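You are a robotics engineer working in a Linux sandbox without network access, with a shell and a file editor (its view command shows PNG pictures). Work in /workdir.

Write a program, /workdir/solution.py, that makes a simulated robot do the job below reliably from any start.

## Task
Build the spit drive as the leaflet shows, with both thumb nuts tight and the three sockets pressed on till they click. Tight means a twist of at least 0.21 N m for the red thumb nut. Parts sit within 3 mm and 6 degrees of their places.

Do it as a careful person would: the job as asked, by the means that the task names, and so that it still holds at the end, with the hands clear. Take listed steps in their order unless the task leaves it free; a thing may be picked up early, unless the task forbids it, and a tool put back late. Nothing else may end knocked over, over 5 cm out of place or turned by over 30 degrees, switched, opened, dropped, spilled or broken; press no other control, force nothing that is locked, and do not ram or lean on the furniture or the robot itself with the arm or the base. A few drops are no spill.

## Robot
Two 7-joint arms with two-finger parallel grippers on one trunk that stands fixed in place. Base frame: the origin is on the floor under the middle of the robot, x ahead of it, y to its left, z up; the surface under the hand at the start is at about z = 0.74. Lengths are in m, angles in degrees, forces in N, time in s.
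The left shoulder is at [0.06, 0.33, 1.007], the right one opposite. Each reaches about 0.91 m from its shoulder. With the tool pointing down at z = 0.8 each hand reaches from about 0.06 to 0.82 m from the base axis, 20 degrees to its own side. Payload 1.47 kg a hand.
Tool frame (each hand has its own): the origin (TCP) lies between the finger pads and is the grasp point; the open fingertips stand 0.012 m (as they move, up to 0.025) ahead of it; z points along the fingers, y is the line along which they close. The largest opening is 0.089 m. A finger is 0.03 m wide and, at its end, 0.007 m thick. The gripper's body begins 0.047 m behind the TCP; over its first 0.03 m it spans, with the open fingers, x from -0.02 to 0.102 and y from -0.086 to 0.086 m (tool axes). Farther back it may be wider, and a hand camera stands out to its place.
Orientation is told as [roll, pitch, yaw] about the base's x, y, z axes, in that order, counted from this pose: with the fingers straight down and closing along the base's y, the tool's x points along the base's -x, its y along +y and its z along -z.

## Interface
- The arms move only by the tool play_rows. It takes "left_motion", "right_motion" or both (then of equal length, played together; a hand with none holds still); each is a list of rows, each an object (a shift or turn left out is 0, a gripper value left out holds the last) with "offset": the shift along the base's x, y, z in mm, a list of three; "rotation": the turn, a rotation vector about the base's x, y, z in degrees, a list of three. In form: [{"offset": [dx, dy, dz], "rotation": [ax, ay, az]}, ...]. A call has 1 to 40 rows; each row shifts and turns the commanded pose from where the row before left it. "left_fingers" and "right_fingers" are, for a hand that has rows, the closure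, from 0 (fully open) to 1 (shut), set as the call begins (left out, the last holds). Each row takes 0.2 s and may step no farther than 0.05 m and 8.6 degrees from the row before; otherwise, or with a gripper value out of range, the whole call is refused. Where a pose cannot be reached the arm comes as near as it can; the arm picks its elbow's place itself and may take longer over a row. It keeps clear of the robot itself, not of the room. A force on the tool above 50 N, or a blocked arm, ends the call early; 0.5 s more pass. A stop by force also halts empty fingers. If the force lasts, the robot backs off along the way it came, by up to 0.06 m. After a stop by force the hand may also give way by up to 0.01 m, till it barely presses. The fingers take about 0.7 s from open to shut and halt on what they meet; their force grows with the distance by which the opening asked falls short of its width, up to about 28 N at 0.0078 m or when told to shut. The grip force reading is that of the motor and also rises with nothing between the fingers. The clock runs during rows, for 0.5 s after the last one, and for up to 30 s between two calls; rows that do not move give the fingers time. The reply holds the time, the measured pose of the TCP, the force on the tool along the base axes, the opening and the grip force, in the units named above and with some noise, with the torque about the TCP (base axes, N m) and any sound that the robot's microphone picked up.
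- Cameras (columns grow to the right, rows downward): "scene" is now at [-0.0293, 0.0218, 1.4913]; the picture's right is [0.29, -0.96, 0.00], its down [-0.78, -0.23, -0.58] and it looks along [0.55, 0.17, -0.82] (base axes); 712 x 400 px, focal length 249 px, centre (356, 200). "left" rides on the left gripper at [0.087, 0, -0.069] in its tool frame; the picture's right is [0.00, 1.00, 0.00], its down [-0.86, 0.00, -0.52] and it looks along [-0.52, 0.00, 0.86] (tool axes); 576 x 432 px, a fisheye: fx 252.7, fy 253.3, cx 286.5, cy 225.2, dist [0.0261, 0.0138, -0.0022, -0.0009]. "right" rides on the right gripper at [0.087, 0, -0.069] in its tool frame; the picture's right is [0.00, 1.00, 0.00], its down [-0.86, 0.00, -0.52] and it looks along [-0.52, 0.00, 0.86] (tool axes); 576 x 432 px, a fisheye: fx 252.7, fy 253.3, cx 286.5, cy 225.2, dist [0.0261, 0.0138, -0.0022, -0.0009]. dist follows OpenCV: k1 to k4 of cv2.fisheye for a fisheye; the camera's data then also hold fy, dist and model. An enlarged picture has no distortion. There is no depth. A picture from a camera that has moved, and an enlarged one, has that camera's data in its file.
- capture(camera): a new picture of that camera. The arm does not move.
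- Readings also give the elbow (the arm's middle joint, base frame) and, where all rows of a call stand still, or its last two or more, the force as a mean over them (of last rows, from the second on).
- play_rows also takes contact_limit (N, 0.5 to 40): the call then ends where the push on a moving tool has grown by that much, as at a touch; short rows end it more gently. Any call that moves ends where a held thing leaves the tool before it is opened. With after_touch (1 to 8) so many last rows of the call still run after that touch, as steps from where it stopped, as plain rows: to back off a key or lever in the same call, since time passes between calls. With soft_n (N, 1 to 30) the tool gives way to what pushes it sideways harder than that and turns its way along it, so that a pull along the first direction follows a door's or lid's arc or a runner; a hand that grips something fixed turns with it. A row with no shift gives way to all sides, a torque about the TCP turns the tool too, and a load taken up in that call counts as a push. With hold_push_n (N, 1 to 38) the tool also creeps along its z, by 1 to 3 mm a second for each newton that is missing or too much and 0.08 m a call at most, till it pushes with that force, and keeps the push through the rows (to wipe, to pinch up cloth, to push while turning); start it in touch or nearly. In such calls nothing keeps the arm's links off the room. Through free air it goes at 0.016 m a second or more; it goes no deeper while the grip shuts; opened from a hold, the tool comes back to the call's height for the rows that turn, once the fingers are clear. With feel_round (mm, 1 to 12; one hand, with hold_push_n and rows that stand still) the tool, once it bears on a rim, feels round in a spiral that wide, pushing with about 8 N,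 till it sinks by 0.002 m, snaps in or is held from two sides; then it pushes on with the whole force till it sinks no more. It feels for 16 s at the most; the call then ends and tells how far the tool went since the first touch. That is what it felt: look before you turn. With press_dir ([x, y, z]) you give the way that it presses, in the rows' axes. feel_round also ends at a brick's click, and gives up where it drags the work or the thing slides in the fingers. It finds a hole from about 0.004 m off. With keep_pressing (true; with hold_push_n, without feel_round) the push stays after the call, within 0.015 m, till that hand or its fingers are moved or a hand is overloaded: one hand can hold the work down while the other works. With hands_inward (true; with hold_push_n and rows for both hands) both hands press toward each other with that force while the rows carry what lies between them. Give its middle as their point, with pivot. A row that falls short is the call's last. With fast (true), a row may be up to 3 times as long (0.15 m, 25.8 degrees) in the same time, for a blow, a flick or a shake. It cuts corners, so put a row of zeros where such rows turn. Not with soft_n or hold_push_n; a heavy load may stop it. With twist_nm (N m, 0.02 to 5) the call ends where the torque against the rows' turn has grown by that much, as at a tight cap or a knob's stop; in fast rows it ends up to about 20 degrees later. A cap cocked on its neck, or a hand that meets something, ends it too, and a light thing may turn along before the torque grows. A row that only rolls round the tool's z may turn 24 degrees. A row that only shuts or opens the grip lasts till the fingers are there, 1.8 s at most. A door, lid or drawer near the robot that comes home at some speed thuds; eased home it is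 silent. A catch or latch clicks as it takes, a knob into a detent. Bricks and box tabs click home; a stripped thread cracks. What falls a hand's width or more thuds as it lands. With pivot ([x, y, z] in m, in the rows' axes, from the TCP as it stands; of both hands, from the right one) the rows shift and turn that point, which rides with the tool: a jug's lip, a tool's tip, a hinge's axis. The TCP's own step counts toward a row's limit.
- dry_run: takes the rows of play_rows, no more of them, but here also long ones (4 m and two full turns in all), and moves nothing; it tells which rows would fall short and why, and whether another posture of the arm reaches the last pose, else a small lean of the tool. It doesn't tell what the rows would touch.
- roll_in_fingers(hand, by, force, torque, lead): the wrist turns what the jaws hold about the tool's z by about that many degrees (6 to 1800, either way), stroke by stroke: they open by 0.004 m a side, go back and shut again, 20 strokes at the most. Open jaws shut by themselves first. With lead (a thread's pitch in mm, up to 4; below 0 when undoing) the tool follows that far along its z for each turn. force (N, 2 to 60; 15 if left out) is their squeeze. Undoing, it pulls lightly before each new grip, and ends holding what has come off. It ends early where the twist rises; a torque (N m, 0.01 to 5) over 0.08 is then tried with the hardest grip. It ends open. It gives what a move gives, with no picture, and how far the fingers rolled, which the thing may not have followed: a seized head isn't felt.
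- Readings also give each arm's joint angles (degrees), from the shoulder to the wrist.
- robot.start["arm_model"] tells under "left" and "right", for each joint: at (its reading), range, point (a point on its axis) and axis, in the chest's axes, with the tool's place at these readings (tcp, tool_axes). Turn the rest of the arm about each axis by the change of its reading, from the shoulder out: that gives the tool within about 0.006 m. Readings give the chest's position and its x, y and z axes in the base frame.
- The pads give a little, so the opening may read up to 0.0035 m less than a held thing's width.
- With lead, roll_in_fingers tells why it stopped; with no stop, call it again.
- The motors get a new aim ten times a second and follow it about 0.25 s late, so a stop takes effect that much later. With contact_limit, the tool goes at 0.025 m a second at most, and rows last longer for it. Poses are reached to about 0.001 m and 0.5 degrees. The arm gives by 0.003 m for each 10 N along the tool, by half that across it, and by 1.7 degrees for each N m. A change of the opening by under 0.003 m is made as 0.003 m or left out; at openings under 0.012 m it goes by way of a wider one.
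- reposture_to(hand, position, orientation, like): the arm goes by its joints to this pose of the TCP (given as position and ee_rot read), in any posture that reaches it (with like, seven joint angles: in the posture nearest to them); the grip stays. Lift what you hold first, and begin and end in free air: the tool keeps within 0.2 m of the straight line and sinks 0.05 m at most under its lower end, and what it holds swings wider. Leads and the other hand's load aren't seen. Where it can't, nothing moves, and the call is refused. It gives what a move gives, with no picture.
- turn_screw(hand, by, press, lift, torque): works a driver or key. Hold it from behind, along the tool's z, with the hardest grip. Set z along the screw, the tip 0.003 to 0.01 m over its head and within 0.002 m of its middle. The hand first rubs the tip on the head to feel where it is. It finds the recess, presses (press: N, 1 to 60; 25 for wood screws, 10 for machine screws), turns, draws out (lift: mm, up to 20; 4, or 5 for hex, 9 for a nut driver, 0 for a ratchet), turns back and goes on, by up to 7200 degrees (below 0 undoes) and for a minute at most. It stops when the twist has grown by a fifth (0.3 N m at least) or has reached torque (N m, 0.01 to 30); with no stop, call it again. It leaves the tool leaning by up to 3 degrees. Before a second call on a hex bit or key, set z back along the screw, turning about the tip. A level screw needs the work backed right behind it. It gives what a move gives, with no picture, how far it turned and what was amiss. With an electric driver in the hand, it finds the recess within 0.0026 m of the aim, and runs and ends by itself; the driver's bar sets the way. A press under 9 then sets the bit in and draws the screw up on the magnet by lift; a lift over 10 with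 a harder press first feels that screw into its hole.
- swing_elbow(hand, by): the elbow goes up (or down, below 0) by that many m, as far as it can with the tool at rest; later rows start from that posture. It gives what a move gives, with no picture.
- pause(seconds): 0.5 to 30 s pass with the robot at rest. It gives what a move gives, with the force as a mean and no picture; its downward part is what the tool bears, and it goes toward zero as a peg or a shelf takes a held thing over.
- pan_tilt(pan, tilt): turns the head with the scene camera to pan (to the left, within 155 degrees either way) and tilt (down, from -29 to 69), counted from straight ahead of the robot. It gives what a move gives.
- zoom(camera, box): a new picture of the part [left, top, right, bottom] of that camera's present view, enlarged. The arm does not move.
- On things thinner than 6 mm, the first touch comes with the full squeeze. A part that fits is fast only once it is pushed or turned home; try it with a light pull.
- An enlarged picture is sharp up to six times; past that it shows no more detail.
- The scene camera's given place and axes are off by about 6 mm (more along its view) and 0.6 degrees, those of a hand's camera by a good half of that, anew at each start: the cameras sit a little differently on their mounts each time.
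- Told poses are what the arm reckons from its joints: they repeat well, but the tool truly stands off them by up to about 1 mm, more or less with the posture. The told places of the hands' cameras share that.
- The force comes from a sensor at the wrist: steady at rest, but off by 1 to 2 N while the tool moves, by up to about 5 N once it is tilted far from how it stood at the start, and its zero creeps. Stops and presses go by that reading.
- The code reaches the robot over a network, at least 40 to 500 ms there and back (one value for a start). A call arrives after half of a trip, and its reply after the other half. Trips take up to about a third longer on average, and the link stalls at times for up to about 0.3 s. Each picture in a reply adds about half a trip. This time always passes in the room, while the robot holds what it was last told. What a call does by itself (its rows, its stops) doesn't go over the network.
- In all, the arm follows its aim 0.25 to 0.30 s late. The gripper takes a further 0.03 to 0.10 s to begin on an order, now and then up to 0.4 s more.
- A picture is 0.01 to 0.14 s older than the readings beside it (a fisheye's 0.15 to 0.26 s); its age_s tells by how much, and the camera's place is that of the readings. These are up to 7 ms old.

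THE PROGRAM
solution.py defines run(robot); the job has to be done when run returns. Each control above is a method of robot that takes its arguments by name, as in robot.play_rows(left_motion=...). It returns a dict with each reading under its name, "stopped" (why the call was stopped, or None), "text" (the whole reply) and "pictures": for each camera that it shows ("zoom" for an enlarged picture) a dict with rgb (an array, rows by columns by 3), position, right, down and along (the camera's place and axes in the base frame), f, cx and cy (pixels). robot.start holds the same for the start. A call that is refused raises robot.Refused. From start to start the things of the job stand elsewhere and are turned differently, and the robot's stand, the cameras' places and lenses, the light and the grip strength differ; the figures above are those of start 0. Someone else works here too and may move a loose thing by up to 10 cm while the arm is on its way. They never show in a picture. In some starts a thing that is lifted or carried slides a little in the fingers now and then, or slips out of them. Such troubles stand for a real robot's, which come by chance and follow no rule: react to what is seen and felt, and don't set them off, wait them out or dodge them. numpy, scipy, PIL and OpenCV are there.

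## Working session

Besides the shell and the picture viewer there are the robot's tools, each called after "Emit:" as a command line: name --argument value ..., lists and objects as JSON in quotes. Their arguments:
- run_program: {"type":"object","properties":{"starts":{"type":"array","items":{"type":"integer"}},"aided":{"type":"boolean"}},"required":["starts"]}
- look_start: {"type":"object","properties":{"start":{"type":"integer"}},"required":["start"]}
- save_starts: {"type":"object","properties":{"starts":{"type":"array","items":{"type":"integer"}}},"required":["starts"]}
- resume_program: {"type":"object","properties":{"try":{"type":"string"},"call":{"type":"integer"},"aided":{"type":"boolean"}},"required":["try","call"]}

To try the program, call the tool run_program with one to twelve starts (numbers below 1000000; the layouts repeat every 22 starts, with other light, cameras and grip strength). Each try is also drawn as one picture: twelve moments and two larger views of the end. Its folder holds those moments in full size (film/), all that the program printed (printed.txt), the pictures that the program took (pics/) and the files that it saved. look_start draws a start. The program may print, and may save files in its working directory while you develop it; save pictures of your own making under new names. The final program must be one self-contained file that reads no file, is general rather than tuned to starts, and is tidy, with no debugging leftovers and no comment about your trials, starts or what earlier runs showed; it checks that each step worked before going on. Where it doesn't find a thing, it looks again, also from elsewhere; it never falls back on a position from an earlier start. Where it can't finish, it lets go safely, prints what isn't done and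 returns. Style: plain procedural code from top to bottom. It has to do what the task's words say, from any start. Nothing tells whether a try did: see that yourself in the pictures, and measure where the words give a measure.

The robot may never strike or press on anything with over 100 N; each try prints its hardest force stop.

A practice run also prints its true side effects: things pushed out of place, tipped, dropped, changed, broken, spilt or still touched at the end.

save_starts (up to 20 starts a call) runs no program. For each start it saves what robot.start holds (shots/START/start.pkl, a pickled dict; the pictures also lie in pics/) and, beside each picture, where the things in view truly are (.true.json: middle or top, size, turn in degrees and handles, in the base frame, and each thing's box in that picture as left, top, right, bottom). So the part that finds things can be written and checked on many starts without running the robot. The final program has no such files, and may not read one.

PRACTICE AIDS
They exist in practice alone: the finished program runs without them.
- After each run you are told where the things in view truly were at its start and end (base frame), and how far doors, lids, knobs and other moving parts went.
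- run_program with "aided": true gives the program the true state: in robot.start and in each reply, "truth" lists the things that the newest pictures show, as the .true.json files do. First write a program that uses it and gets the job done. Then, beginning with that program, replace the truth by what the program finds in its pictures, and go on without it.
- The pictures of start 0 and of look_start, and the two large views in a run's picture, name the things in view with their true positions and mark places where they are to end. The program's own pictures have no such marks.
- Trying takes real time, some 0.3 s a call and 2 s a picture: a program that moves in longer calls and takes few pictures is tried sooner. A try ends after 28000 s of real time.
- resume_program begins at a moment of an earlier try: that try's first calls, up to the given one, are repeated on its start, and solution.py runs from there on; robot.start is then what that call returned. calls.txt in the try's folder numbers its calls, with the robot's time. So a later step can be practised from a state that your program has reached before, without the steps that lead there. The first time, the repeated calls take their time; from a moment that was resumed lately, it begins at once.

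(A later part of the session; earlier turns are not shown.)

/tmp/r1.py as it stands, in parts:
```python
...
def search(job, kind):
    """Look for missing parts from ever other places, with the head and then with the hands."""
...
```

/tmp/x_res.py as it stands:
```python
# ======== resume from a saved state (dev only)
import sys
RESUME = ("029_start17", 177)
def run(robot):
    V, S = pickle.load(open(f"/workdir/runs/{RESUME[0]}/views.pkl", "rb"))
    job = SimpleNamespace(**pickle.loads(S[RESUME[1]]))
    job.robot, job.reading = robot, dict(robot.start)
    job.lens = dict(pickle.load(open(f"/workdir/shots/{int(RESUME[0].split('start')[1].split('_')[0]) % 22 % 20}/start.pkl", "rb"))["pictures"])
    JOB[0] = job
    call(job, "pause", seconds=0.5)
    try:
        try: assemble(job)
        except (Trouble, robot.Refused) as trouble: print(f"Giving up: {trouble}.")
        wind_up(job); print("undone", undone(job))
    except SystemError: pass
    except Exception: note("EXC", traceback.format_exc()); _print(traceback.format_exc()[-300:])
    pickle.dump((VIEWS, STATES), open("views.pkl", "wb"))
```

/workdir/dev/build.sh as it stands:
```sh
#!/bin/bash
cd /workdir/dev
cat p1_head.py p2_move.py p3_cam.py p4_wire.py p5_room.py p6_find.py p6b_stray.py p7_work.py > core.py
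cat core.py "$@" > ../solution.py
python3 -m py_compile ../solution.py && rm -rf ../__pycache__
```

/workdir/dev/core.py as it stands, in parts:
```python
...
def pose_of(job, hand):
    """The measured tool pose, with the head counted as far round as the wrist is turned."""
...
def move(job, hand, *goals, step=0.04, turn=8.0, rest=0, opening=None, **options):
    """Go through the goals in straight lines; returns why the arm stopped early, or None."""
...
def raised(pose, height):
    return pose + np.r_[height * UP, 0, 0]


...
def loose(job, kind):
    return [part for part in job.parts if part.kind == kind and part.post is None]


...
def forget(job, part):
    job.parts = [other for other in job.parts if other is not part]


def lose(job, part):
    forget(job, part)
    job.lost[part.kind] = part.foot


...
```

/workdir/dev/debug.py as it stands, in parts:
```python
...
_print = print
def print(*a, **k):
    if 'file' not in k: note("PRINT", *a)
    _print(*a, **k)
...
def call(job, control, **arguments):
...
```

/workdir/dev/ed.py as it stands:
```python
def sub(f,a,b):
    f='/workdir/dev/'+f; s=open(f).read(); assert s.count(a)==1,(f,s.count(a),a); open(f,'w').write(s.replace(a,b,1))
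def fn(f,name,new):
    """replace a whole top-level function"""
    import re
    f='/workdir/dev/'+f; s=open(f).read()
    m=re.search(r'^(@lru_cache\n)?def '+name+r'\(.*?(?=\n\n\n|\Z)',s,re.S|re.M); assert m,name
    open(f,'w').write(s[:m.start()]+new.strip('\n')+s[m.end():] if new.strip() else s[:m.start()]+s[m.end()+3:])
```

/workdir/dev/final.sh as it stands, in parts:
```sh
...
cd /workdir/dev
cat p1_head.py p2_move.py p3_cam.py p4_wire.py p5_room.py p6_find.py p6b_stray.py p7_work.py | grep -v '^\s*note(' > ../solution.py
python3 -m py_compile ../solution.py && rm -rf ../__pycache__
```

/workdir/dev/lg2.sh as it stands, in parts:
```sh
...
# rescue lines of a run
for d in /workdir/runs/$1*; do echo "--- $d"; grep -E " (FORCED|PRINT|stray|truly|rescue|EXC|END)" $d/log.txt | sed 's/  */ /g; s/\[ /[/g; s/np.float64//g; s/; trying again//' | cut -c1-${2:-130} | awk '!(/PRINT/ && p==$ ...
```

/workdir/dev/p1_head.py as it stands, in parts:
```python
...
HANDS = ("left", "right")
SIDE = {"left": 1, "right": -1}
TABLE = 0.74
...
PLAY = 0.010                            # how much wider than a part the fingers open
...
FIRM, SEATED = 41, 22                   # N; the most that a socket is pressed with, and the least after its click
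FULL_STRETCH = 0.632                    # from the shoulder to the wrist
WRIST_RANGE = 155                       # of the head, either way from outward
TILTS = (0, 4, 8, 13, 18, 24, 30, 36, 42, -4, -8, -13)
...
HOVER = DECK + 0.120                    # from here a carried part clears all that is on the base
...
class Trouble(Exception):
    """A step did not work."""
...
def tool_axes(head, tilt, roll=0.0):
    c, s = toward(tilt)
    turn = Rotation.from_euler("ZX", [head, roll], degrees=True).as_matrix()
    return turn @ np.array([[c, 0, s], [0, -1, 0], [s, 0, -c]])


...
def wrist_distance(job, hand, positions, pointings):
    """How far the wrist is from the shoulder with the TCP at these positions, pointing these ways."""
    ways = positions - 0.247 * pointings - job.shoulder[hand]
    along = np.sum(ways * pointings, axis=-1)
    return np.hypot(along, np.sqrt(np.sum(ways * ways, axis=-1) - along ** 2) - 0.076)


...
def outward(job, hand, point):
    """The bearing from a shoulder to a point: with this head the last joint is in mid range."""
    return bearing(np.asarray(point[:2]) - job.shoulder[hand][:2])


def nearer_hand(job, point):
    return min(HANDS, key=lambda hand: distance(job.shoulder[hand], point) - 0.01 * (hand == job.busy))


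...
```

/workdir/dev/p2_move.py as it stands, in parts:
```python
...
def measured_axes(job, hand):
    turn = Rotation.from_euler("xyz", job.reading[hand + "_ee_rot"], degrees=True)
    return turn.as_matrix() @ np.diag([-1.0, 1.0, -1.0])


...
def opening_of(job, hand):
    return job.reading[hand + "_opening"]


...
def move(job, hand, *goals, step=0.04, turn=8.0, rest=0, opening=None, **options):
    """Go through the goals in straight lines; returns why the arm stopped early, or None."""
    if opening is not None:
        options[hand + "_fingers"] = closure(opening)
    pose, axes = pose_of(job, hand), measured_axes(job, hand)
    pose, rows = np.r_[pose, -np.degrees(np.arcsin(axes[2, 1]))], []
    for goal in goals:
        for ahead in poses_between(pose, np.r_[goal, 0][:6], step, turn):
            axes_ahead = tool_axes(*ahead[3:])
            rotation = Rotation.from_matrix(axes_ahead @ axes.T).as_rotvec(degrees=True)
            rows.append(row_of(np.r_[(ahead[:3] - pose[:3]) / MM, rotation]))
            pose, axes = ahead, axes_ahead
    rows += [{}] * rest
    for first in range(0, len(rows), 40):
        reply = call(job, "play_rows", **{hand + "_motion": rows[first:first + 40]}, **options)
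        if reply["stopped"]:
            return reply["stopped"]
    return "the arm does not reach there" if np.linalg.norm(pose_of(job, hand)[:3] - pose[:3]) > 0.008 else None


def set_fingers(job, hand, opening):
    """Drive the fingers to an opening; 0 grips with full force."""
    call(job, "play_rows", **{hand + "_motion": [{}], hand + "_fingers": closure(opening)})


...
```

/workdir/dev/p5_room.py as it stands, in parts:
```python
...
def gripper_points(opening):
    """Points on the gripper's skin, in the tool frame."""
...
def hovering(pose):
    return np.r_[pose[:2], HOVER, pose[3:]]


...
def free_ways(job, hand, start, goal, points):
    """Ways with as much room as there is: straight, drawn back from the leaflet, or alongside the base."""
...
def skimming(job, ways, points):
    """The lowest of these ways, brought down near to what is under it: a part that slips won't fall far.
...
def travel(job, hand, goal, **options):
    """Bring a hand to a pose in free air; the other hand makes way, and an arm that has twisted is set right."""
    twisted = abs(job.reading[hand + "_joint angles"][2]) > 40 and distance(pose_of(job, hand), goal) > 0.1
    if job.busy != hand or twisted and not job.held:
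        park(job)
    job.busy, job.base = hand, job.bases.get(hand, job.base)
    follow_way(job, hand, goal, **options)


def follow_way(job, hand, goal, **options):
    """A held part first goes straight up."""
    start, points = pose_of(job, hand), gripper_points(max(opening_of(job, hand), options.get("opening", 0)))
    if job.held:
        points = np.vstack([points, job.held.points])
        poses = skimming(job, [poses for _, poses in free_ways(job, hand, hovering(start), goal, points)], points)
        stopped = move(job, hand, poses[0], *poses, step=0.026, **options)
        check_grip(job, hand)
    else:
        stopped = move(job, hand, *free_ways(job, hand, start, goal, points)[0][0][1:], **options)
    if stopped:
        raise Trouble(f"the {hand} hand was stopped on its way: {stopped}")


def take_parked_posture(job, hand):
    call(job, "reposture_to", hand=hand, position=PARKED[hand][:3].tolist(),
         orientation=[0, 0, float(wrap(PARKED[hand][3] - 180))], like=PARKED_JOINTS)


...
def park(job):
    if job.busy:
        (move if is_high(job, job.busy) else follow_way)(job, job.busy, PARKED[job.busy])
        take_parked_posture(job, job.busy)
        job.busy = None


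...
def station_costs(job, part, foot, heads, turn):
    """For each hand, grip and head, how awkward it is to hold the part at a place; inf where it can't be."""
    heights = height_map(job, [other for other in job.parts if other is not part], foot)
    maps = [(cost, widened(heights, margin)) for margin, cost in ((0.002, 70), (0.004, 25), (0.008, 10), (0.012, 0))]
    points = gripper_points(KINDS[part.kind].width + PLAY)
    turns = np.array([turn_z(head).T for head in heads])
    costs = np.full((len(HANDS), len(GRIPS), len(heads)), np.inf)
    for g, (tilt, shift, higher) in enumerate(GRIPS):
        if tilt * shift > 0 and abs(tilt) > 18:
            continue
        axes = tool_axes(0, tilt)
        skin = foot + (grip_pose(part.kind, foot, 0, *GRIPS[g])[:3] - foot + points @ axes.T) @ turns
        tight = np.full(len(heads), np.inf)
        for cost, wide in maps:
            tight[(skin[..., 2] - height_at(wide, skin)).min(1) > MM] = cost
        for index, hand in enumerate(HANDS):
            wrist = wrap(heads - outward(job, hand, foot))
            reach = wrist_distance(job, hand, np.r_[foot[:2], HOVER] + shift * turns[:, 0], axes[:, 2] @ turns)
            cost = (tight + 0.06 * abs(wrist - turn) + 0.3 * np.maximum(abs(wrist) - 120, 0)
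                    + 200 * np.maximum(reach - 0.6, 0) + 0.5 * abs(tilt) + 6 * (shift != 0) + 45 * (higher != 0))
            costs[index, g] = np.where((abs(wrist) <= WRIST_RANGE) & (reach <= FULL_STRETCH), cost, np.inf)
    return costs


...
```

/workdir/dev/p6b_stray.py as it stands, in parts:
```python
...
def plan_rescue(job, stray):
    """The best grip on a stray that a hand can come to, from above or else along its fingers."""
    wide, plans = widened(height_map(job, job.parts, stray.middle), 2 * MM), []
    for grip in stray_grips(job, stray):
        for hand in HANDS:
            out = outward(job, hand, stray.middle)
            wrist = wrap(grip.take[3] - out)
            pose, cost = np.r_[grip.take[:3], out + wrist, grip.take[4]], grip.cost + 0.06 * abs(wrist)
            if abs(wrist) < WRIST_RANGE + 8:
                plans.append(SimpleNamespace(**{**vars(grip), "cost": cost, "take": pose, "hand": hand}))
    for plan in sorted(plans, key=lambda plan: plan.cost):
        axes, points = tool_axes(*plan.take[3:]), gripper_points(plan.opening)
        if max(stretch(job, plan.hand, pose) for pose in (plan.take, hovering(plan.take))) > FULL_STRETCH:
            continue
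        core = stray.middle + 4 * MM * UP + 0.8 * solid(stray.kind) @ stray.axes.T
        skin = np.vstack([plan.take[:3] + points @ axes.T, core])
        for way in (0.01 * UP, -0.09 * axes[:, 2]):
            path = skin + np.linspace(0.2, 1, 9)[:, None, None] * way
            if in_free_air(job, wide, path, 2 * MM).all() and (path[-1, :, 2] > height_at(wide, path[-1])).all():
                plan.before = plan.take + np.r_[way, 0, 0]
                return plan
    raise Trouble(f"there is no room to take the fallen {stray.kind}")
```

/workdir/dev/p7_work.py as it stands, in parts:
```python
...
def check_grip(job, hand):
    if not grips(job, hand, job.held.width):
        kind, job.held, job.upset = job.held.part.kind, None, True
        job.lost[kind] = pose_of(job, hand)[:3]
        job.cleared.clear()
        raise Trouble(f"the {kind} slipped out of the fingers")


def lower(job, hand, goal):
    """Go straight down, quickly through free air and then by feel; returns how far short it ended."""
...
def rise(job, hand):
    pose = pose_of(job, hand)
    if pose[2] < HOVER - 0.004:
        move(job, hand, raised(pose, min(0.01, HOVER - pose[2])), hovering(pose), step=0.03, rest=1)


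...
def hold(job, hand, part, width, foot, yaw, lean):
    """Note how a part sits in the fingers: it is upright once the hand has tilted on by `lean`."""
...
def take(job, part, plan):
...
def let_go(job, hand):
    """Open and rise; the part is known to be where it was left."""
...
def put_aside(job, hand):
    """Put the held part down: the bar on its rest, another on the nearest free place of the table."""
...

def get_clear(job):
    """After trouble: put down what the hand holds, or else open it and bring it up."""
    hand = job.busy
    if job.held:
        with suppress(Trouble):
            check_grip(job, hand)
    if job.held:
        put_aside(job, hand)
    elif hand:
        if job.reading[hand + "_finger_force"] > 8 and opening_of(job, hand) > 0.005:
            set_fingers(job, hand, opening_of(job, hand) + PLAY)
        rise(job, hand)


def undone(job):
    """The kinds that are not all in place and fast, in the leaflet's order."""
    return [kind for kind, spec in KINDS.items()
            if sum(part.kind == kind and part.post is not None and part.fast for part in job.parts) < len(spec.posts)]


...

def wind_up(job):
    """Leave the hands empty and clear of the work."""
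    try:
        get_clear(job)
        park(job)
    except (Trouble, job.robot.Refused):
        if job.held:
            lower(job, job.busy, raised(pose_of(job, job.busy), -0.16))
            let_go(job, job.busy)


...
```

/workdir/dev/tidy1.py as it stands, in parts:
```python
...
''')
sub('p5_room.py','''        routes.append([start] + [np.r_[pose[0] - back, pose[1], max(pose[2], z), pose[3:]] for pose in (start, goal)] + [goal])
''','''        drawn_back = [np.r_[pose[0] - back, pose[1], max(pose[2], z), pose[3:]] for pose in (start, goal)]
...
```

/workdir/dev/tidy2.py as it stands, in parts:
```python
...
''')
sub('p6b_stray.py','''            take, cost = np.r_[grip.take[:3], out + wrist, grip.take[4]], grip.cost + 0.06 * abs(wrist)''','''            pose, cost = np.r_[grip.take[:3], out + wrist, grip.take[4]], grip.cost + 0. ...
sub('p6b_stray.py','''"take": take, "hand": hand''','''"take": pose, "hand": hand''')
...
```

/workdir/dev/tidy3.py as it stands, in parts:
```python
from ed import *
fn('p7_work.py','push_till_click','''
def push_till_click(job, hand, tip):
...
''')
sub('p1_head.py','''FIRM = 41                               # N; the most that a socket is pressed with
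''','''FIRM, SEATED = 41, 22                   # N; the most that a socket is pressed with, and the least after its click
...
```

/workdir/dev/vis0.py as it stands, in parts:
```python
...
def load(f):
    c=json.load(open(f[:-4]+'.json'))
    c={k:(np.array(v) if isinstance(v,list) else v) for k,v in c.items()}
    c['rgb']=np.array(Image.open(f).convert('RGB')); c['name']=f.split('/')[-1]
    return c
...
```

```bash
cd /workdir; grep -v "  parts" runs/049_start123/log.txt | sed 's/  */ /g; s/\[ /[/g; s/np.float64//g' | awk '/slipped/{p=1} p' | cut -c1-260 | awk 'NR>1' | grep -n "" | sed -n '1,48p'
```

```text
1:#157 259s . play r 6 {} [366.3 278.9 910.2 68.4 4. ] F [-0.6, -0.1, -0.3] w 0.00 J [-88 -55 126 63 44 77 -24] 
2:#158 265s . play r 22 {} [250.1 -558.8 1050.6 -20.1 0.1] F [-0.3, 0.4, 0.0] w 0.00 J [-48 -36 -2 135 -1 81 -29] 
3:#159 266s . repo r 0 {'hand': 'right'} [250. -559.7 1049.5 -20.1 0.1] F [-0.4, 0.3, 0.3] w 0.00 J [-48 -36 -2 135 -1 81 -29] 
4:#160 270s . play l 16 {'left_fingers': 0.0} [442.9 58.2 1180.4 0. 35. ] F [0.3, 0.4, -0.2] w 0.09 J [-39 -51 52 113 33 66 9] 
5:#162 270s fixture leaflet [664.375 58.625 739.25 86.149] [667.75 61.625 735.125 86.149] 0.96
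6:#163 273s . play l 6 {'left_fingers': 0.0} [380.3 -40.8 1119.5 0.1 21.8] F [0.3, 0.6, -0.4] w 0.09 J [-41 -49 65 104 35 78 22] 
7:#165 273s fixture bar [330.748 -93.273 754. 84.622] [331.123 -93.648 754.75 84.622] 0.97
8:#166 276s . play l 4 {'left_fingers': 0.0} [379.6 -92.9 1120.3 -0.2 22.2] F [-0.1, 0.2, 0.0] w 0.09 J [-47 -48 73 95 36 79 27] 
9:#168 276s fixture rest [222.123 -171.898 734.5 78.609] [215.373 -178.648 717.25 79.844] 0.24
10:#168 276s knocked [667.75 61.625 86.149] [331.123 -93.648 84.622]
11:#169 281s . play l 17 {} [251. 559.3 1050.6 19.8 -0.1] F [0.7, 0.4, -0.2] w 0.09 J [-42 -36 -6 135 -4 81 -26] 
12:#170 283s . repo l 0 {'hand': 'left'} [250.1 560.2 1050.4 19.8 -0.1] F [0.4, 0.4, -0.3] w 0.09 J [-48 -36 -2 135 -1 81 -30] 
13:#171 286s . play l 11 {'left_fingers': 0.0} [410.9 271.4 998.5 -9.3 0.1] F [0.5, 0.4, -0.5] w 0.09 J [-28 -28 32 134 15 71 -14] 
14:#173 291s . play l 21 {'left_fingers': 0.0} [321.9 354.1 987.5 135.3 -10. ] F [0.1, 0.6, -0.5] w 0.09 J [-56 -59 31 152 36 84 92] 
15:#175 299s . play l 39 {'left_fingers': 0.0} [299.2 220.6 986.8 -154.6 -10.1] F [0.2, 0.6, -0.5] w 0.09 J [26 -50 5 155 -5 69 -124] 
16:#177 306s . play l 30 {'left_fingers': 0.0} [389.3 318.4 998.9 68. 0. ] F [0.5, 0.4, -0.3] w 0.09 J [-38 -35 33 138 19 74 52] 
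17:#178 306s hunch sleeve 1.06[387. 299. 750.] 0.88[442. 139. 750.] 0.61[477. 176. 750.] 0.58[474. 179. 750.]
18:#179 314s . play l 12 {'left_fingers': 0.0} [392.1 298.3 909.4 -5.5 0. ] F [0.4, 0.8, -0.4] w 0.09 J [-22 -25 27 149 13 55 -11] 
19:#181 319s . play l 19 {'left_fingers': 0.0} [367.8 325.9 909.6 129.1 -10. ] F [0.2, 0.3, -0.3] w 0.09 J [-44 -41 37 156 38 60 96] 
20:#183 327s . play l 36 {'left_fingers': 0.0} [365.2 274.3 909.6 -140. -9.7] F [0.2, 0.4, -0.4] w 0.09 J [6 -33 9 158 -4 49 -123] 
21:#184 327s stray sleeve 3 [386.1 299.4 750.5] [-0.97 -0.244 0.008] 0.62
22:#184 327s PRINT Standing a stray sleeve where a hand can take it.
23:#184 327s rescue right [0.374 0.296 0.771 194.105 -30. ] [0. 0. 0.01] 80.00 0.04 0.00 7.42
24:#185 336s . play l 21 {} [249.7 561. 1050.5 20.1 -0.3] F [0.4, 0.6, -0.1] w 0.09 J [-51 -35 0 135 0 81 -30] 
25:#186 337s . repo l 0 {'hand': 'left'} [249.8 560.3 1050.3 20. -0.3] F [0.4, 0.2, -0.4] w 0.09 J [-49 -35 -1 135 -1 81 -30] 
26:#187 343s . play r 28 {'right_fingers': 0.56} [372.8 297.5 909.7 194.2 -30. ] F [-0.4, 0.8, 0.3] w 0.04 J [36 50 54 78 -72 68 -91] 
27:#188 344s . play r 3 {} [373.7 296.4 831.6 194.2 -30.1] F [-0.7, 0.7, 0.4] w 0.04 J [37 55 50 81 -78 63 -85] 
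28:#189 347s . play r 2 {'contact_limit': 5} [375.1 295.8 780.8 194.1 -30.1] F [-0.2, 0.6, -0.1] w 0.04 J [38 60 46 80 -81 59 -82] 
29:#190 348s . play r 1 {'contact_limit': 5} [374.5 296.2 771.1 194. -30.1] F [-0.4, 0.6, -0.1] w 0.04 J [39 60 46 80 -82 59 -81] 
30:#191 349s . play r 1 {'right_fingers': 1.0} [374.4 296.2 771.2 194. -30.1] F [-0.3, 0.6, 0.2] w 0.02 J [39 60 46 80 -82 59 -81] 
31:#192 350s . play r 1 {} [374.2 296.4 781.5 194.1 -30. ] F [-0.7, 0.9, -0.1] w 0.02 J [38 60 48 80 -82 60 -82] 
32:#193 359s . play r 40 {} [341.4 274.7 812.8 18.6 34.6] F [-0.5, 1.1, -0.2] w 0.02 J [102 45 -37 100 -10 23 68] 
33:#194 360s . play r 8 {} [340.9 274.9 812.7 18.7 34.5] F [-0.4, 0.8, -0.7] w 0.02 J [102 45 -37 100 -10 23 68] 
34:#194 360s PRINT the right hand was stopped on its way: the arm does not reach there; trying again
35:#195 361s . play r 5 {} [341.1 274.4 810.8 18.7 34.5] F [-0.5, 0.7, -0.3] w 0.02 J [102 45 -37 100 -10 23 68] 
36:#195 361s PRINT the right hand was stopped on its way: the arm does not reach there; trying again
37:#196 363s . play r 5 {} [341.1 274.3 810.8 18.7 34.8] F [-0.5, 0.8, -0.3] w 0.02 J [102 45 -37 100 -11 22 68] 
38:#196 363s PRINT the right hand was stopped on its way: the arm does not reach there; trying again
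39:#197 364s . play r 5 {} [340.8 274.8 812. 18.7 34.5] F [-0.4, 0.7, 0.1] w 0.02 J [102 45 -37 100 -10 23 68] 
40:#197 364s PRINT the right hand was stopped on its way: the arm does not reach there; trying again
41:#198 365s . play r 5 {} [341.1 274.3 810.7 18.7 34.8] F [-0.6, 1.2, -0.3] w 0.02 J [102 45 -37 100 -11 22 68] 
42:#198 365s PRINT the right hand was stopped on its way: the arm does not reach there; trying again
43:#199 367s . play r 5 {} [341.1 274.4 811.6 18.7 34.5] F [-0.6, 0.7, -0.2] w 0.02 J [103 46 -38 100 -8 23 66] 
44:#199 367s PRINT the right hand was stopped on its way: the arm does not reach there; trying again
45:#200 368s . play r 5 {} [341.1 274.5 810.7 18.7 34.5] F [-0.2, 0.6, -0.4] w 0.02 J [103 46 -38 100 -8 22 66] 
46:#200 368s PRINT the right hand was stopped on its way: the arm does not reach there; trying again
47:#201 369s . play r 5 {} [340.7 274.4 811.5 18.7 34.7] F [-0.4, 0.5, -0.6] w 0.02 J [103 46 -39 101 -8 22 67] 
48:#201 369s PRINT the right hand was stopped on its way: the arm does not reach there; trying again
```

View /workdir/runs/049_start123/film.png

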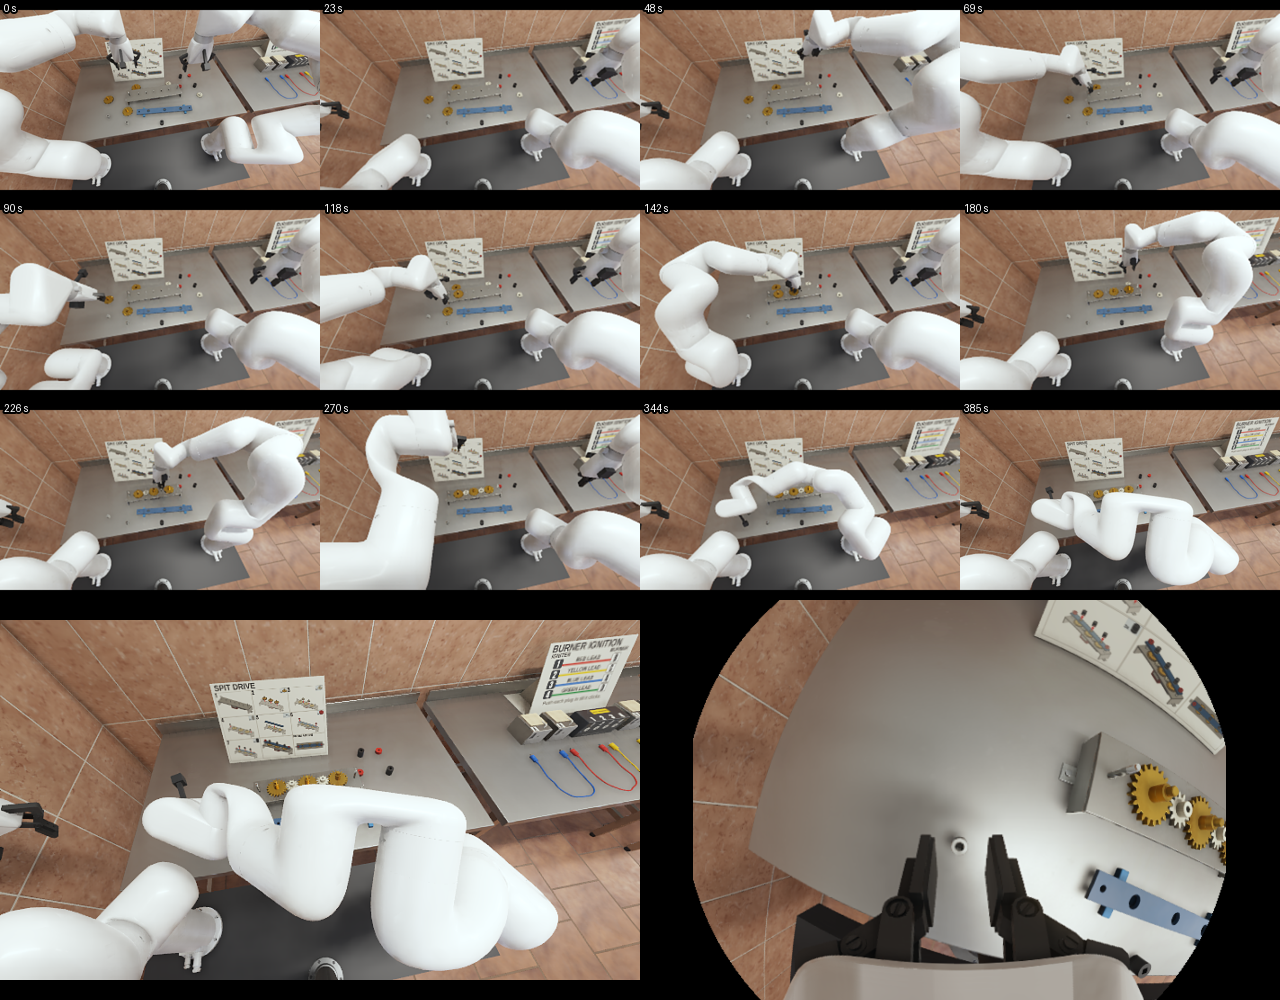

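```bash
cd /workdir; cat > dev/t_post.py <<'EOF'
import re,glob,pickle,numpy as np
from scipy.spatial.transform import Rotation as R
S=pickle.load(open('/workdir/shots/0/start.pkl','rb'))
print({h:[list(r) for r in S['arm_model'][h]['range']] for h in ('right',)})
def elbow(h,J):
    M=S['arm_model'][h]; p=np.array(M['point'][3],float)
    for k in (2,1,0):
        p=R.from_rotvec(np.array(M['axis'][k])*(J[k]-M['at'][k]),degrees=True).apply(p-M['point'][k])+M['point'][k]
    return p+S['chest position']
rows=[]
for f in glob.glob('/workdir/runs/0[34]*/log.txt'):
    if int(f.split('/')[3][:3])<30: continue
    for l in open(f):
        m=re.search(r'#(\d+).*?\. play (\w) \d+ \{.*?\} \[(.*?)\] F .*? J \[(.*?)\]',l)
        if m:
            h='left' if m[2]=='l' else 'right'; p=np.array(m[3].split(),float); J=np.array(m[4].split(),float); s=1 if h=='left' else -1
            across=-s*np.degrees(np.arctan2(p[1]-s*330,p[0]-60)); rows.append((across,np.hypot(p[1]-s*330,p[0]-60),p[4],*J,elbow(h,J)[2],int(f.split('/')[3][:3]),int(f.split('start')[1].split('/')[0]),int(m[1])))
A=np.array(rows); np.set_printoptions(precision=2,suppress=True,linewidth=200); print(len(A))
for lo in range(-40,80,5):
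    B=A[(A[:,0]>=lo)&(A[:,0]<lo+5)]
    if len(B) and lo>=20: print(lo,len(B),'|J3|>60 %.2f >100 %.2f'%((abs(B[:,5])>60).mean(),(abs(B[:,5])>100).mean()),'elbow z min %.2f p5 %.2f'%(B[:,10].min(),np.percentile(B[:,10],5)))
low=A[A[:,10]<1.08]; seen=set()
for r in low:
    if (r[11],r[12]) not in seen: seen.add((r[11],r[12])); print(r)
EOF
python3 dev/t_post.py; cat dev/res.sh dev/x_resume.py
```

```text
{'right': [[-175.0, 175.0], [-116.0, 118.0], [-175.0, 175.0], [-3.0, 181.0], [-175.0, 175.0], [-95.0, 178.0], [-175.0, 175.0]]}
9036
20 1375 |J3|>60 0.05 >100 0.05 elbow z min 1.08 p5 1.15
25 885 |J3|>60 0.15 >100 0.11 elbow z min 1.11 p5 1.14
30 965 |J3|>60 0.05 >100 0.04 elbow z min 1.04 p5 1.14
35 605 |J3|>60 0.02 >100 0.01 elbow z min 1.09 p5 1.13
40 456 |J3|>60 0.05 >100 0.00 elbow z min 1.07 p5 1.11
45 357 |J3|>60 0.17 >100 0.10 elbow z min 1.10 p5 1.11
50 116 |J3|>60 0.27 >100 0.21 elbow z min 1.11 p5 1.12
55 114 |J3|>60 0.42 >100 0.41 elbow z min 1.11 p5 1.14
60 59 |J3|>60 0.63 >100 0.56 elbow z min 1.10 p5 1.12
65 20 |J3|>60 0.00 >100 0.00 elbow z min 1.14 p5 1.14
70 18 |J3|>60 1.00 >100 1.00 elbow z min 1.13 p5 1.13
[-13.09 832.03  36.   -12.    71.    -3.    51.     5.    22.    -3.     1.05  45.    40.    56.  ]
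[ 40.26 781.13  24.2   19.    70.    39.    59.   -50.    40.    20.     1.07  49.   119.   261.  ]
[-13.08 832.21  36.2  -12.    71.    -3.    51.     4.    22.    -2.     1.05  49.   128.    56.  ]
[  1.64 500.9   50.   -99.   -74.   106.   110.    25.    58.    90.     1.07  48.   111.   240.  ]
[ 32.57 260.45  40.2  -18.   -92.    28.   150.    34.    78.    -2.     1.04  43.    22.     9.  ]
[  2.97 817.1   36.2   -6.    67.    14.    60.   -23.    19.    10.     1.07  45.    28.   147.  ]
#!/bin/bash
# res.sh RUNFOLDER CALL : build a solution that goes on from the state saved at that call
cd /workdir/dev; sed "s/^RESUME = .*/RESUME = (\"$1\", $2)/" x_resume.py > /tmp/x_res.py; ./build.sh debug.py /tmp/x_res.py $3
# ======== resume from a saved state (dev only)
import sys
RESUME = ("RUN", 0)
def run(robot):
    V, S = pickle.load(open(f"/workdir/runs/{RESUME[0]}/views.pkl", "rb"))
    job = SimpleNamespace(**pickle.loads(S[RESUME[1]]))
    job.robot, job.reading = robot, dict(robot.start)
    job.lens = dict(pickle.load(open(f"/workdir/shots/{int(RESUME[0].split('start')[1].split('_')[0]) % 22 % 20}/start.pkl", "rb"))["pictures"])
    JOB[0] = job
    call(job, "pause", seconds=0.5)
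    try:
        try: assemble(job)
        except (Trouble, robot.Refused) as trouble: print(f"Giving up: {trouble}.")
        wind_up(job); print("undone", undone(job))
    except SystemError: pass
    except Exception: note("EXC", traceback.format_exc()); _print(traceback.format_exc()[-300:])
    pickle.dump((VIEWS, STATES), open("views.pkl", "wb"))
```

```bash
cd /workdir/dev; cat > x_stuck.py <<'EOF'
def run(robot):
    job = SimpleNamespace(robot=robot, reading=dict(robot.start)); JOB[0] = job
    S = pickle.load(open("/workdir/shots/13/start.pkl", "rb"))
    job.shoulder = {h: np.add(S["chest position"], S["arm_model"][h]["point"][1]) for h in HANDS}
    h = "right"
    def show(tag): _print(tag, pose_of(job, h).round(3), job.reading[h + "_elbow"], np.round(job.reading[h + "_joint angles"]))
    call(job, "pause", seconds=0.5); show("start")
    r = robot.dry_run(right_motion=[{"offset": [200, -300, 50]}]); _print(r["text"][:400])
    r = robot.dry_run(right_motion=[{"offset": [0, 0, 100]}]); _print(r["text"][:400])
    r = call(job, "swing_elbow", hand=h, by=0.3); _print(r["text"][:300]); show("swung")
    _print(move(job, h, raised(pose_of(job, h), 0.1))); show("raised")
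    goal = np.array([0.56, -0.33, 0.91, -90, 50]); _print(move(job, h, goal)); show("moved")
EOF
./build.sh debug.py x_stuck.py
```

```text
(no output)
```

Emit:
resume_program --try "049_start123" --call 194 --aided true

```text
start 123: the program ran to its end; ended at 367 s after 6 calls; force stops 0; side effects: sd spacer1 is still touched; picture: runs/050_start123/film.png
truly, at the start (base frame, m): large brass gear middle [0.578, 0.093, 0.763], turned -76.0 degrees; large brass gear middle [0.5, 0.307, 0.763], turned -53.0 degrees; large brass gear middle [0.374, 0.167, 0.763], turned -177.0 degrees; small white gear middle [0.569, -0.173, 0.752], turned 109.0 degrees; spacer sleeve middle [0.285, 0.17, 0.753], turned 94.0 degrees; small white gear middle [0.416, -0.386, 0.752], turned -161.0 degrees; spacer sleeve middle [0.354, 0.296, 0.753], turned 30.0 degrees; blue bearing bar middle [0.332, -0.093, 0.758], turned -95.0 degrees; red thumb nut middle [0.622, -0.369, 0.749], turned -149.0 degrees; red thumb nut middle [0.522, -0.258, 0.749], turned -34.0 degrees; black spit socket middle [0.243, -0.058, 0.756], turned 66.0 degrees; black spit socket middle [0.623, -0.289, 0.756], turned -82.0 degrees; black spit socket middle [0.507, -0.377, 0.756], turned -112.0 degrees; leaflet middle [0.76, 0.05, 0.873], turned -94.0 degrees; bar rest middle [0.332, -0.093, 0.747], turned -95.0 degrees
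truly, at the end (base frame, m): large brass gear middle [0.475, -0.154, 0.813], turned -91.0 degrees; large brass gear middle [0.475, 0.073, 0.813], turned -72.0 degrees; large brass gear middle [0.475, -0.04, 0.813], turned 179.0 degrees; small white gear middle [0.475, 0.017, 0.802], turned 135.0 degrees; spacer sleeve middle [0.285, 0.17, 0.753], turned 94.0 degrees; small white gear middle [0.475, -0.097, 0.802], turned -163.0 degrees; spacer sleeve middle [0.562, -0.349, 0.893], turned -158.0 degrees; blue bearing bar middle [0.332, -0.093, 0.758], turned -95.0 degrees; red thumb nut middle [0.622, -0.369, 0.749], turned -149.0 degrees; red thumb nut middle [0.522, -0.258, 0.749], turned -34.0 degrees; black spit socket middle [0.243, -0.058, 0.756], turned 66.0 degrees; black spit socket middle [0.623, -0.289, 0.756], turned -82.0 degrees; black spit socket middle [0.507, -0.377, 0.756], turned -112.0 degrees; bar rest middle [0.332, -0.093, 0.747], turned -95.0 degrees; leaflet middle [0.76, 0.05, 0.873], turned -94.0 degrees
start [ 0.341  0.275  0.813 18.687 34.5  ] [0.0439, -0.0921, 1.1849] [102.  45. -37. 100. -10.  23.  68.]
every row is in reach
every row is in reach
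clock: 362.2
left_position: [0.2499, 0.5604, 1.0502]
left_ee_rot: [0.1, -0.3, -160.1]
left_force: [0.3, 0.7, -0.2]
left_moment: [-0.1, 0.05, 0.01]
left_opening: 0.0888
left_finger_force: 0.0
left_joint angles: [-49.3, -35.4, -0.8, 134.7, -0.6, 81.0, -29.9]
left_elbow: [-0.0229, 0.234, 1.2759]
right_
swung [ 0.341  0.275  0.813 18.687 34.5  ] [0.0439, -0.0921, 1.1849] [102.  45. -37. 100. -10.  23.  68.]
None
raised [ 0.34   0.275  0.912 18.787 34.5  ] [0.0459, -0.1292, 1.2259] [104.  34. -39.  98. -13.  34.  64.]
None
moved [  0.562  -0.33    0.91  -89.794  50.   ] [0.1581, -0.13, 1.2049] [ 77.  44. -70. 111. -10.  61. 105.]
```

```bash
cd /workdir/dev; cat > tidy4.py <<'EOF'
from ed import *
sub('p1_head.py','''def nearer_hand(job, point):''','''def across_chest(job, hand, point):
    """How far an arm swings in from straight ahead to get to a point; far in, its elbow meets the robot's neck."""
    return -SIDE[hand] * outward(job, hand, point)


def nearer_hand(job, point):''')
sub('p1_head.py','''FULL_STRETCH = 0.632                    # from the shoulder to the wrist
''','''FOLDED, FULL_STRETCH = 0.17, 0.632      # from the shoulder to the wrist: the least that is easy, and the most
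''')
sub('p1_head.py','''WRIST_RANGE = 155 ''','''OUT_OF_REACH = "the arm does not reach there"
WRIST_RANGE = 155 ''')
sub('p2_move.py','''return "the arm does not reach there" if''','''return OUT_OF_REACH if''')
sub('p5_room.py','''            reach = wrist_distance(job, hand, np.r_[foot[:2], HOVER] + shift * turns[:, 0], axes[:, 2] @ turns)
            cost = (tight + 0.06 * abs(wrist - turn) + 0.3 * np.maximum(abs(wrist) - 120, 0)
                    + 200 * np.maximum(reach - 0.6, 0) + 0.5 * abs(tilt) + 6 * (shift != 0) + 45 * (higher != 0))
''','''            fold, reach = (wrist_distance(job, hand, np.r_[foot[:2], z] + shift * turns[:, 0], axes[:, 2] @ turns)
                           for z in (foot[2] + 0.03, HOVER))
            cost = (tight + 0.06 * abs(wrist - turn) + 0.3 * np.maximum(abs(wrist) - 120, 0)
                    + 200 * np.maximum(reach - 0.6, 0) + 800 * np.maximum(FOLDED - fold, 0)
                    + 3 * max(across_chest(job, hand, foot) - 50, 0)
                    + 0.5 * abs(tilt) + 6 * (shift != 0) + 45 * (higher != 0))
''')
sub('p6b_stray.py','''            pose, cost = np.r_[grip.take[:3], out + wrist, grip.take[4]], grip.cost + 0.06 * abs(wrist)
''','''            pose = np.r_[grip.take[:3], out + wrist, grip.take[4]]
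            cost = grip.cost + 0.06 * abs(wrist) + 2 * max(across_chest(job, hand, pose) - 35, 0)
''')
fn('p5_room.py','follow_way','''
def follow_way(job, hand, goal, **options):
    """A held part first goes straight up; an arm that gets stuck on the way goes on from higher up."""
    start, points = pose_of(job, hand), gripper_points(max(opening_of(job, hand), options.get("opening", 0)))
    if job.held:
        points = np.vstack([points, job.held.points])
        poses = skimming(job, [poses for _, poses in free_ways(job, hand, hovering(start), goal, points)], points)
        stopped = move(job, hand, poses[0], *poses, step=0.026, **options)
    else:
        stopped = move(job, hand, *free_ways(job, hand, start, goal, points)[0][0][1:], **options)
    if stopped == OUT_OF_REACH:
        higher = raised(hovering(pose_of(job, hand)), 0.06)
        stopped = move(job, hand, *free_ways(job, hand, higher, goal, points)[0][0], step=0.026, **options)
    if job.held:
        check_grip(job, hand)
    if stopped:
        raise Trouble(f"the {hand} hand was stopped on its way: {stopped}")
''')
fn('p7_work.py','get_clear','''
def get_clear(job):
    """Put down what the hand holds, if need be right where it is; or else open the hand and bring it up."""
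    hand = job.busy
    if job.held:
        with suppress(Trouble):
            check_grip(job, hand)
            put_aside(job, hand)
    if job.held:
        part, pose = job.held.part, pose_of(job, hand)
        lower(job, hand, raised(pose, TABLE - pose[2]))
        let_go(job, hand)
        lose(job, part)
        job.upset, job.cleared = True, []
    elif hand:
        if job.reading[hand + "_finger_force"] > 8 and opening_of(job, hand) > 0.005:
            set_fingers(job, hand, opening_of(job, hand) + PLAY)
        rise(job, hand)
''')
fn('p7_work.py','wind_up','''
def wind_up(job):
    """Leave the hands empty and clear of the work."""
    with suppress(Trouble, job.robot.Refused):
        get_clear(job)
        park(job)
''')
EOF
python3 tidy4.py; sed -n '/^OUT_OF/,+1p' p1_head.py; grep "== move_part" ../runs/049_start123/log.txt | tail -2
cat > x_stuck.py <<'EOF'
_assemble = assemble
def assemble(job):
    job.busy, job.base, job.upset = "right", job.bases["right"], True
    part = max(loose(job, "sleeve"), key=lambda p: p.foot[1]); forget(job, part); part.doubtful = True
    middle = (np.array([.3861, .2994, .7505]) - [.3744, .2962, .7712]) @ tool_axes(194, -30)
    offset = middle - 0.013 * tool_axes(0, 50)[2]
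    pose = pose_of(job, "right")
    hold(job, "right", part, opening_of(job, "right"), pose[:3] + measured_axes(job, "right") @ offset, 0, 50 - pose[4])
    _assemble(job)
_free_bar = free_bar
def free_bar(job, bar): raise SystemError
EOF
c=$(grep "== move_part" ../runs/049_start123/log.txt | tail -1 | sed 's/#//; s/ .*//'); ./res.sh 049_start123 $c x_stuck.py
```

```text
OUT_OF_REACH = "the arm does not reach there"
WRIST_RANGE = 155                       # of the head, either way from outward
#128 205s == move_part white gear 0
#147 237s == move_part sleeve 0
```

Emit:
resume_program --try "049_start123" --call 194 --aided true

```text
start 123: the program ran to its end; ended at 909 s after 241 calls; force stops 0; side effects: none; picture: runs/051_start123/film.png
truly, at the start (base frame, m): large brass gear middle [0.578, 0.093, 0.763], turned -76.0 degrees; large brass gear middle [0.5, 0.307, 0.763], turned -53.0 degrees; large brass gear middle [0.374, 0.167, 0.763], turned -177.0 degrees; small white gear middle [0.569, -0.173, 0.752], turned 109.0 degrees; spacer sleeve middle [0.285, 0.17, 0.753], turned 94.0 degrees; small white gear middle [0.416, -0.386, 0.752], turned -161.0 degrees; spacer sleeve middle [0.354, 0.296, 0.753], turned 30.0 degrees; blue bearing bar middle [0.332, -0.093, 0.758], turned -95.0 degrees; red thumb nut middle [0.622, -0.369, 0.749], turned -149.0 degrees; red thumb nut middle [0.522, -0.258, 0.749], turned -34.0 degrees; black spit socket middle [0.243, -0.058, 0.756], turned 66.0 degrees; black spit socket middle [0.623, -0.289, 0.756], turned -82.0 degrees; black spit socket middle [0.507, -0.377, 0.756], turned -112.0 degrees; leaflet middle [0.76, 0.05, 0.873], turned -94.0 degrees; bar rest middle [0.332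, -0.093, 0.747], turned -95.0 degrees
truly, at the end (base frame, m): large brass gear middle [0.475, -0.154, 0.813], turned -91.0 degrees; large brass gear middle [0.475, 0.073, 0.813], turned -72.0 degrees; large brass gear middle [0.475, -0.04, 0.813], turned 179.0 degrees; small white gear middle [0.475, 0.017, 0.802], turned 135.0 degrees; spacer sleeve middle [0.475, -0.218, 0.803], turned -57.0 degrees; small white gear middle [0.475, -0.097, 0.802], turned -163.0 degrees; spacer sleeve middle [0.475, 0.138, 0.803], turned -2.0 degrees; blue bearing bar middle [0.332, -0.093, 0.758], turned -95.0 degrees; red thumb nut middle [0.622, -0.369, 0.749], turned -149.0 degrees; red thumb nut middle [0.522, -0.258, 0.749], turned -34.0 degrees; black spit socket middle [0.243, -0.058, 0.756], turned 66.0 degrees; black spit socket middle [0.623, -0.289, 0.756], turned -82.0 degrees; black spit socket middle [0.507, -0.377, 0.756], turned -112.0 degrees; bar rest middle [0.332, -0.093, 0.747], turned -95.0 degrees; leaflet middle [0.76, 0.05, 0.873], turned -94.0 degrees
Standing a stray sleeve where a hand can take it.
the sleeve is not where it was; trying again
Standing a stray sleeve where a hand can take it.
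something is in the fingers' way to the sleeve; trying again
Standing a stray sleeve where a hand can take it.
something is in the fingers' way to the sleeve; trying again
Standing a stray sleeve where a hand can take it.
something is in the fingers' way to the sleeve; trying again
Standing a stray sleeve where a hand can take it.
```

```bash
cd /workdir; grep -v "  parts" runs/051_start123/log.txt | sed 's/  */ /g; s/\[ /[/g; s/np.float64//g; s/ F \[[^]]*\]//' | grep -v "   \.\|fixture\|knocked" | awk '!/ \. (play|repo)/ || NR<12' | cut -c1-170 | head -50;  grep -B4 "in the fingers' way" runs/051_start123/log.txt | sed 's/  */ /g; s/\[ /[/g; s/np.float64//g' | grep "play" | cut -c1-200
```

```text
#1 361s . paus r 0 {'seconds': 0.5} [341.1 274.9 812.7 18.7 34.5] w 0.02 J [102 45 -37 100 -10 23 68] 
#2 362s . play r 5 {} [341.1 274.7 809.6 18.7 34.5] w 0.02 J [102 45 -37 100 -10 23 68] 
#3 365s . play r 10 {} [330. 262.6 935.1 19. 43.3] w 0.02 J [116 32 -50 106 -24 28 76] 
#4 366s . play r 4 {} [330.2 262.6 935.2 19. 43.3] w 0.02 J [116 32 -50 106 -24 28 76] 
#5 366s . play r 5 {'contact_limit': 5} [330.2 262.6 935.1 18.9 43.3] w 0.02 J [116 32 -50 106 -24 28 76] 
#6 367s . play r 1 {'right_fingers': 0.69} [330.2 262.6 935.1 19. 43.3] w 0.03 J [116 32 -50 106 -24 28 76] ['heard: thud']
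#7 372s . play r 21 {} [249.9 -560.3 1050.9 -20. 0.1] w 0.03 J [72 -100 -31 124 -57 142 48] 
#8 375s . repo r 0 {'hand': 'right'} [250.2 -560.1 1050.4 -19.9 0. ] w 0.03 J [-48 -36 -2 135 -1 81 -30] 
#9 379s . play l 16 {'left_fingers': 0.0} [443.3 58.6 1180.2 -0.1 35.1] w 0.09 J [-39 -51 52 114 34 66 9] 
#12 382s . play l 6 {'left_fingers': 0.0} [380. -40.6 1120. 0.2 22.2] w 0.09 J [-42 -50 65 104 36 79 21] 
#15 384s . play l 4 {'left_fingers': 0.0} [379.7 -93. 1119.9 0.1 22.1] w 0.09 J [-48 -49 72 95 37 80 27] 
#27 413s hunch sleeve 1.28[239. 145. 750.] 1.27[284. 138. 750.] 0.90[444. 138. 750.] 0.70[442. 138. 750.]
#33 435s stray sleeve 3 [239.188 141.514 750.5 ] [0.874 0.486 0. ] 0.63
#33 435s PRINT Standing a stray sleeve where a hand can take it.
#33 435s rescue left [0.25 0.147 0.771 29.09 -30. ] [0. 0. 0.01] 80.00 0.04 0.00 22.42
#54 483s stray sleeve 3 [500.216 301.159 752.5 ] [0. 0. 1.] 0.73
#54 483s == move_part sleeve 0
#56 489s measure sleeve [-0.525 -0.3 0. ] 0.75
#56 489s plan sleeve 6 left [0.5 0.301 0.772 -66. -4. ] [0.475 0.138 0.822 -89.978 -4. ] 12.54 
#63 501s grip sleeve [0.562 -0.788 0.394] 0.00 0.00 0.75 [0.754 0.833 0.833]
#68 508s touch 6.40
#69 509s help 0 -0.20
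#72 512s seat sleeve [0.1 0.9 -1.6] -113.95 0.53 [0.375 2.156 -3.875] 0.53
#72 512s == move_part sleeve 0
#76 522s measure sleeve [1.575 7.35 0. ] 0.05
#76 522s PRINT the sleeve is not where it was; trying again
#99 570s hunch sleeve 1.22[285. 138. 750.] 1.19[282. 138. 750.] 0.53[432. 145. 800.] 0.53[187. 273. 750.]
#105 591s stray sleeve 3 [281.006 136.539 749.5 ] [-0.145 0.988 0.045] 0.55
#105 591s PRINT Standing a stray sleeve where a hand can take it.
#105 591s rescue left [0.279 0.149 0.773 -81.681 50. ] [0. 0. 0.01] -80.00 0.04 0.00 24.18
#108 599s PRINT something is in the fingers' way to the sleeve; trying again
#132 650s hunch sleeve 1.23[284. 137. 750.] 1.11[279. 134. 750.] 1.10[279. 137. 750.] 1.05[281. 134. 750.]
#138 671s stray sleeve 3 [280.506 136.539 750. ] [-0.145 0.989 0. ] 0.63
#138 671s PRINT Standing a stray sleeve where a hand can take it.
#138 671s rescue left [0.279 0.149 0.773 -81.683 50. ] [0. 0. 0.01] -80.00 0.04 0.00 26.86
#141 680s PRINT something is in the fingers' way to the sleeve; trying again
#165 728s hunch sleeve 1.21[286. 137. 750.] 1.10[278. 137. 750.] 1.09[278. 134. 750.] 1.07[281. 134. 750.]
#171 750s stray sleeve 3 [281.006 136.539 750. ] [-0.145 0.989 0. ] 0.64
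#171 750s PRINT Standing a stray sleeve where a hand can take it.
#171 750s rescue left [0.279 0.149 0.773 -81.683 50. ] [0. 0. 0.01] -80.00 0.04 0.00 26.74
#174 759s PRINT something is in the fingers' way to the sleeve; trying again
#198 808s hunch sleeve 1.24[284. 137. 750.] 1.17[279. 137. 750.] 1.14[279. 134. 750.] 1.05[281. 134. 750.]
#204 829s stray sleeve 3 [281.006 136.539 750. ] [0.146 -0.989 0.004] 0.63
#204 829s PRINT Standing a stray sleeve where a hand can take it.
#204 829s rescue left [0.282 0.128 0.773 -81.592 -20. ] [0. 0. 0.01] 70.00 0.04 0.00 25.24
#224 876s stray sleeve 3 [499.297 295.532 753.5 ] [0. -0.048 0.999] 0.70
#224 876s == move_part sleeve -100
#226 882s measure sleeve [-0.225 -1.125 0. ] 0.79
#226 882s plan sleeve 0 left [0.499 0.295 0.772 -102. 4. ] [0.475 -0.218 0.822 -89.978 4. ] 19.92 
#233 900s grip sleeve [-0.113 -0.844 0.731] 0.00 0.00 0.76 [0.764 0.815 0.815]
#106 598s . play l 14 {'left_fingers': 0.56} [279.9 149.1 910.3 -81.6 50.2] F [-0.3, -0.2, 0.0] w 0.04 J [-5 -52 13 177 70 65 -116] 
#107 599s . play l 3 {} [280.2 148.6 907.7 -81.7 50.1] F [0.3, 0.7, -0.1] w 0.04 J [-4 -51 14 177 71 65 -117] 
#108 599s . play l 4 {'contact_limit': 5} [280.2 148.6 907.9 -81.7 50.1] F [0.2, 0.9, 0.0] w 0.04 J [-4 -51 14 177 71 65 -117] 
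#139 678s . play l 14 {'left_fingers': 0.56} [279.6 149.8 909.4 -81.5 49.9] F [0.1, 0.3, 0.0] w 0.04 J [-6 -52 15 177 71 66 -116] 
#140 679s . play l 3 {} [279.5 149.8 906.2 -81.6 49.9] F [0.3, 0.2, -0.4] w 0.04 J [-6 -51 15 177 72 66 -117] 
#141 680s . play l 4 {'contact_limit': 5} [279.6 149.8 906.2 -81.6 49.9] F [0.2, 0.1, -0.2] w 0.04 J [-6 -51 15 177 72 66 -117] 
#172 757s . play l 14 {'left_fingers': 0.56} [279.4 149.7 910.1 -81.6 49.9] F [0.0, 0.5, -0.5] w 0.04 J [-7 -52 15 177 71 67 -116] 
#173 758s . play l 3 {} [279.1 149. 905.8 -81.6 49.9] F [0.7, 0.2, 0.1] w 0.04 J [-7 -52 16 177 72 66 -117] 
#174 759s . play l 4 {'contact_limit': 5} [279.2 149. 906. -81.6 49.9] F [0.7, 0.3, 0.1] w 0.04 J [-7 -52 16 177 72 66 -117] 
```

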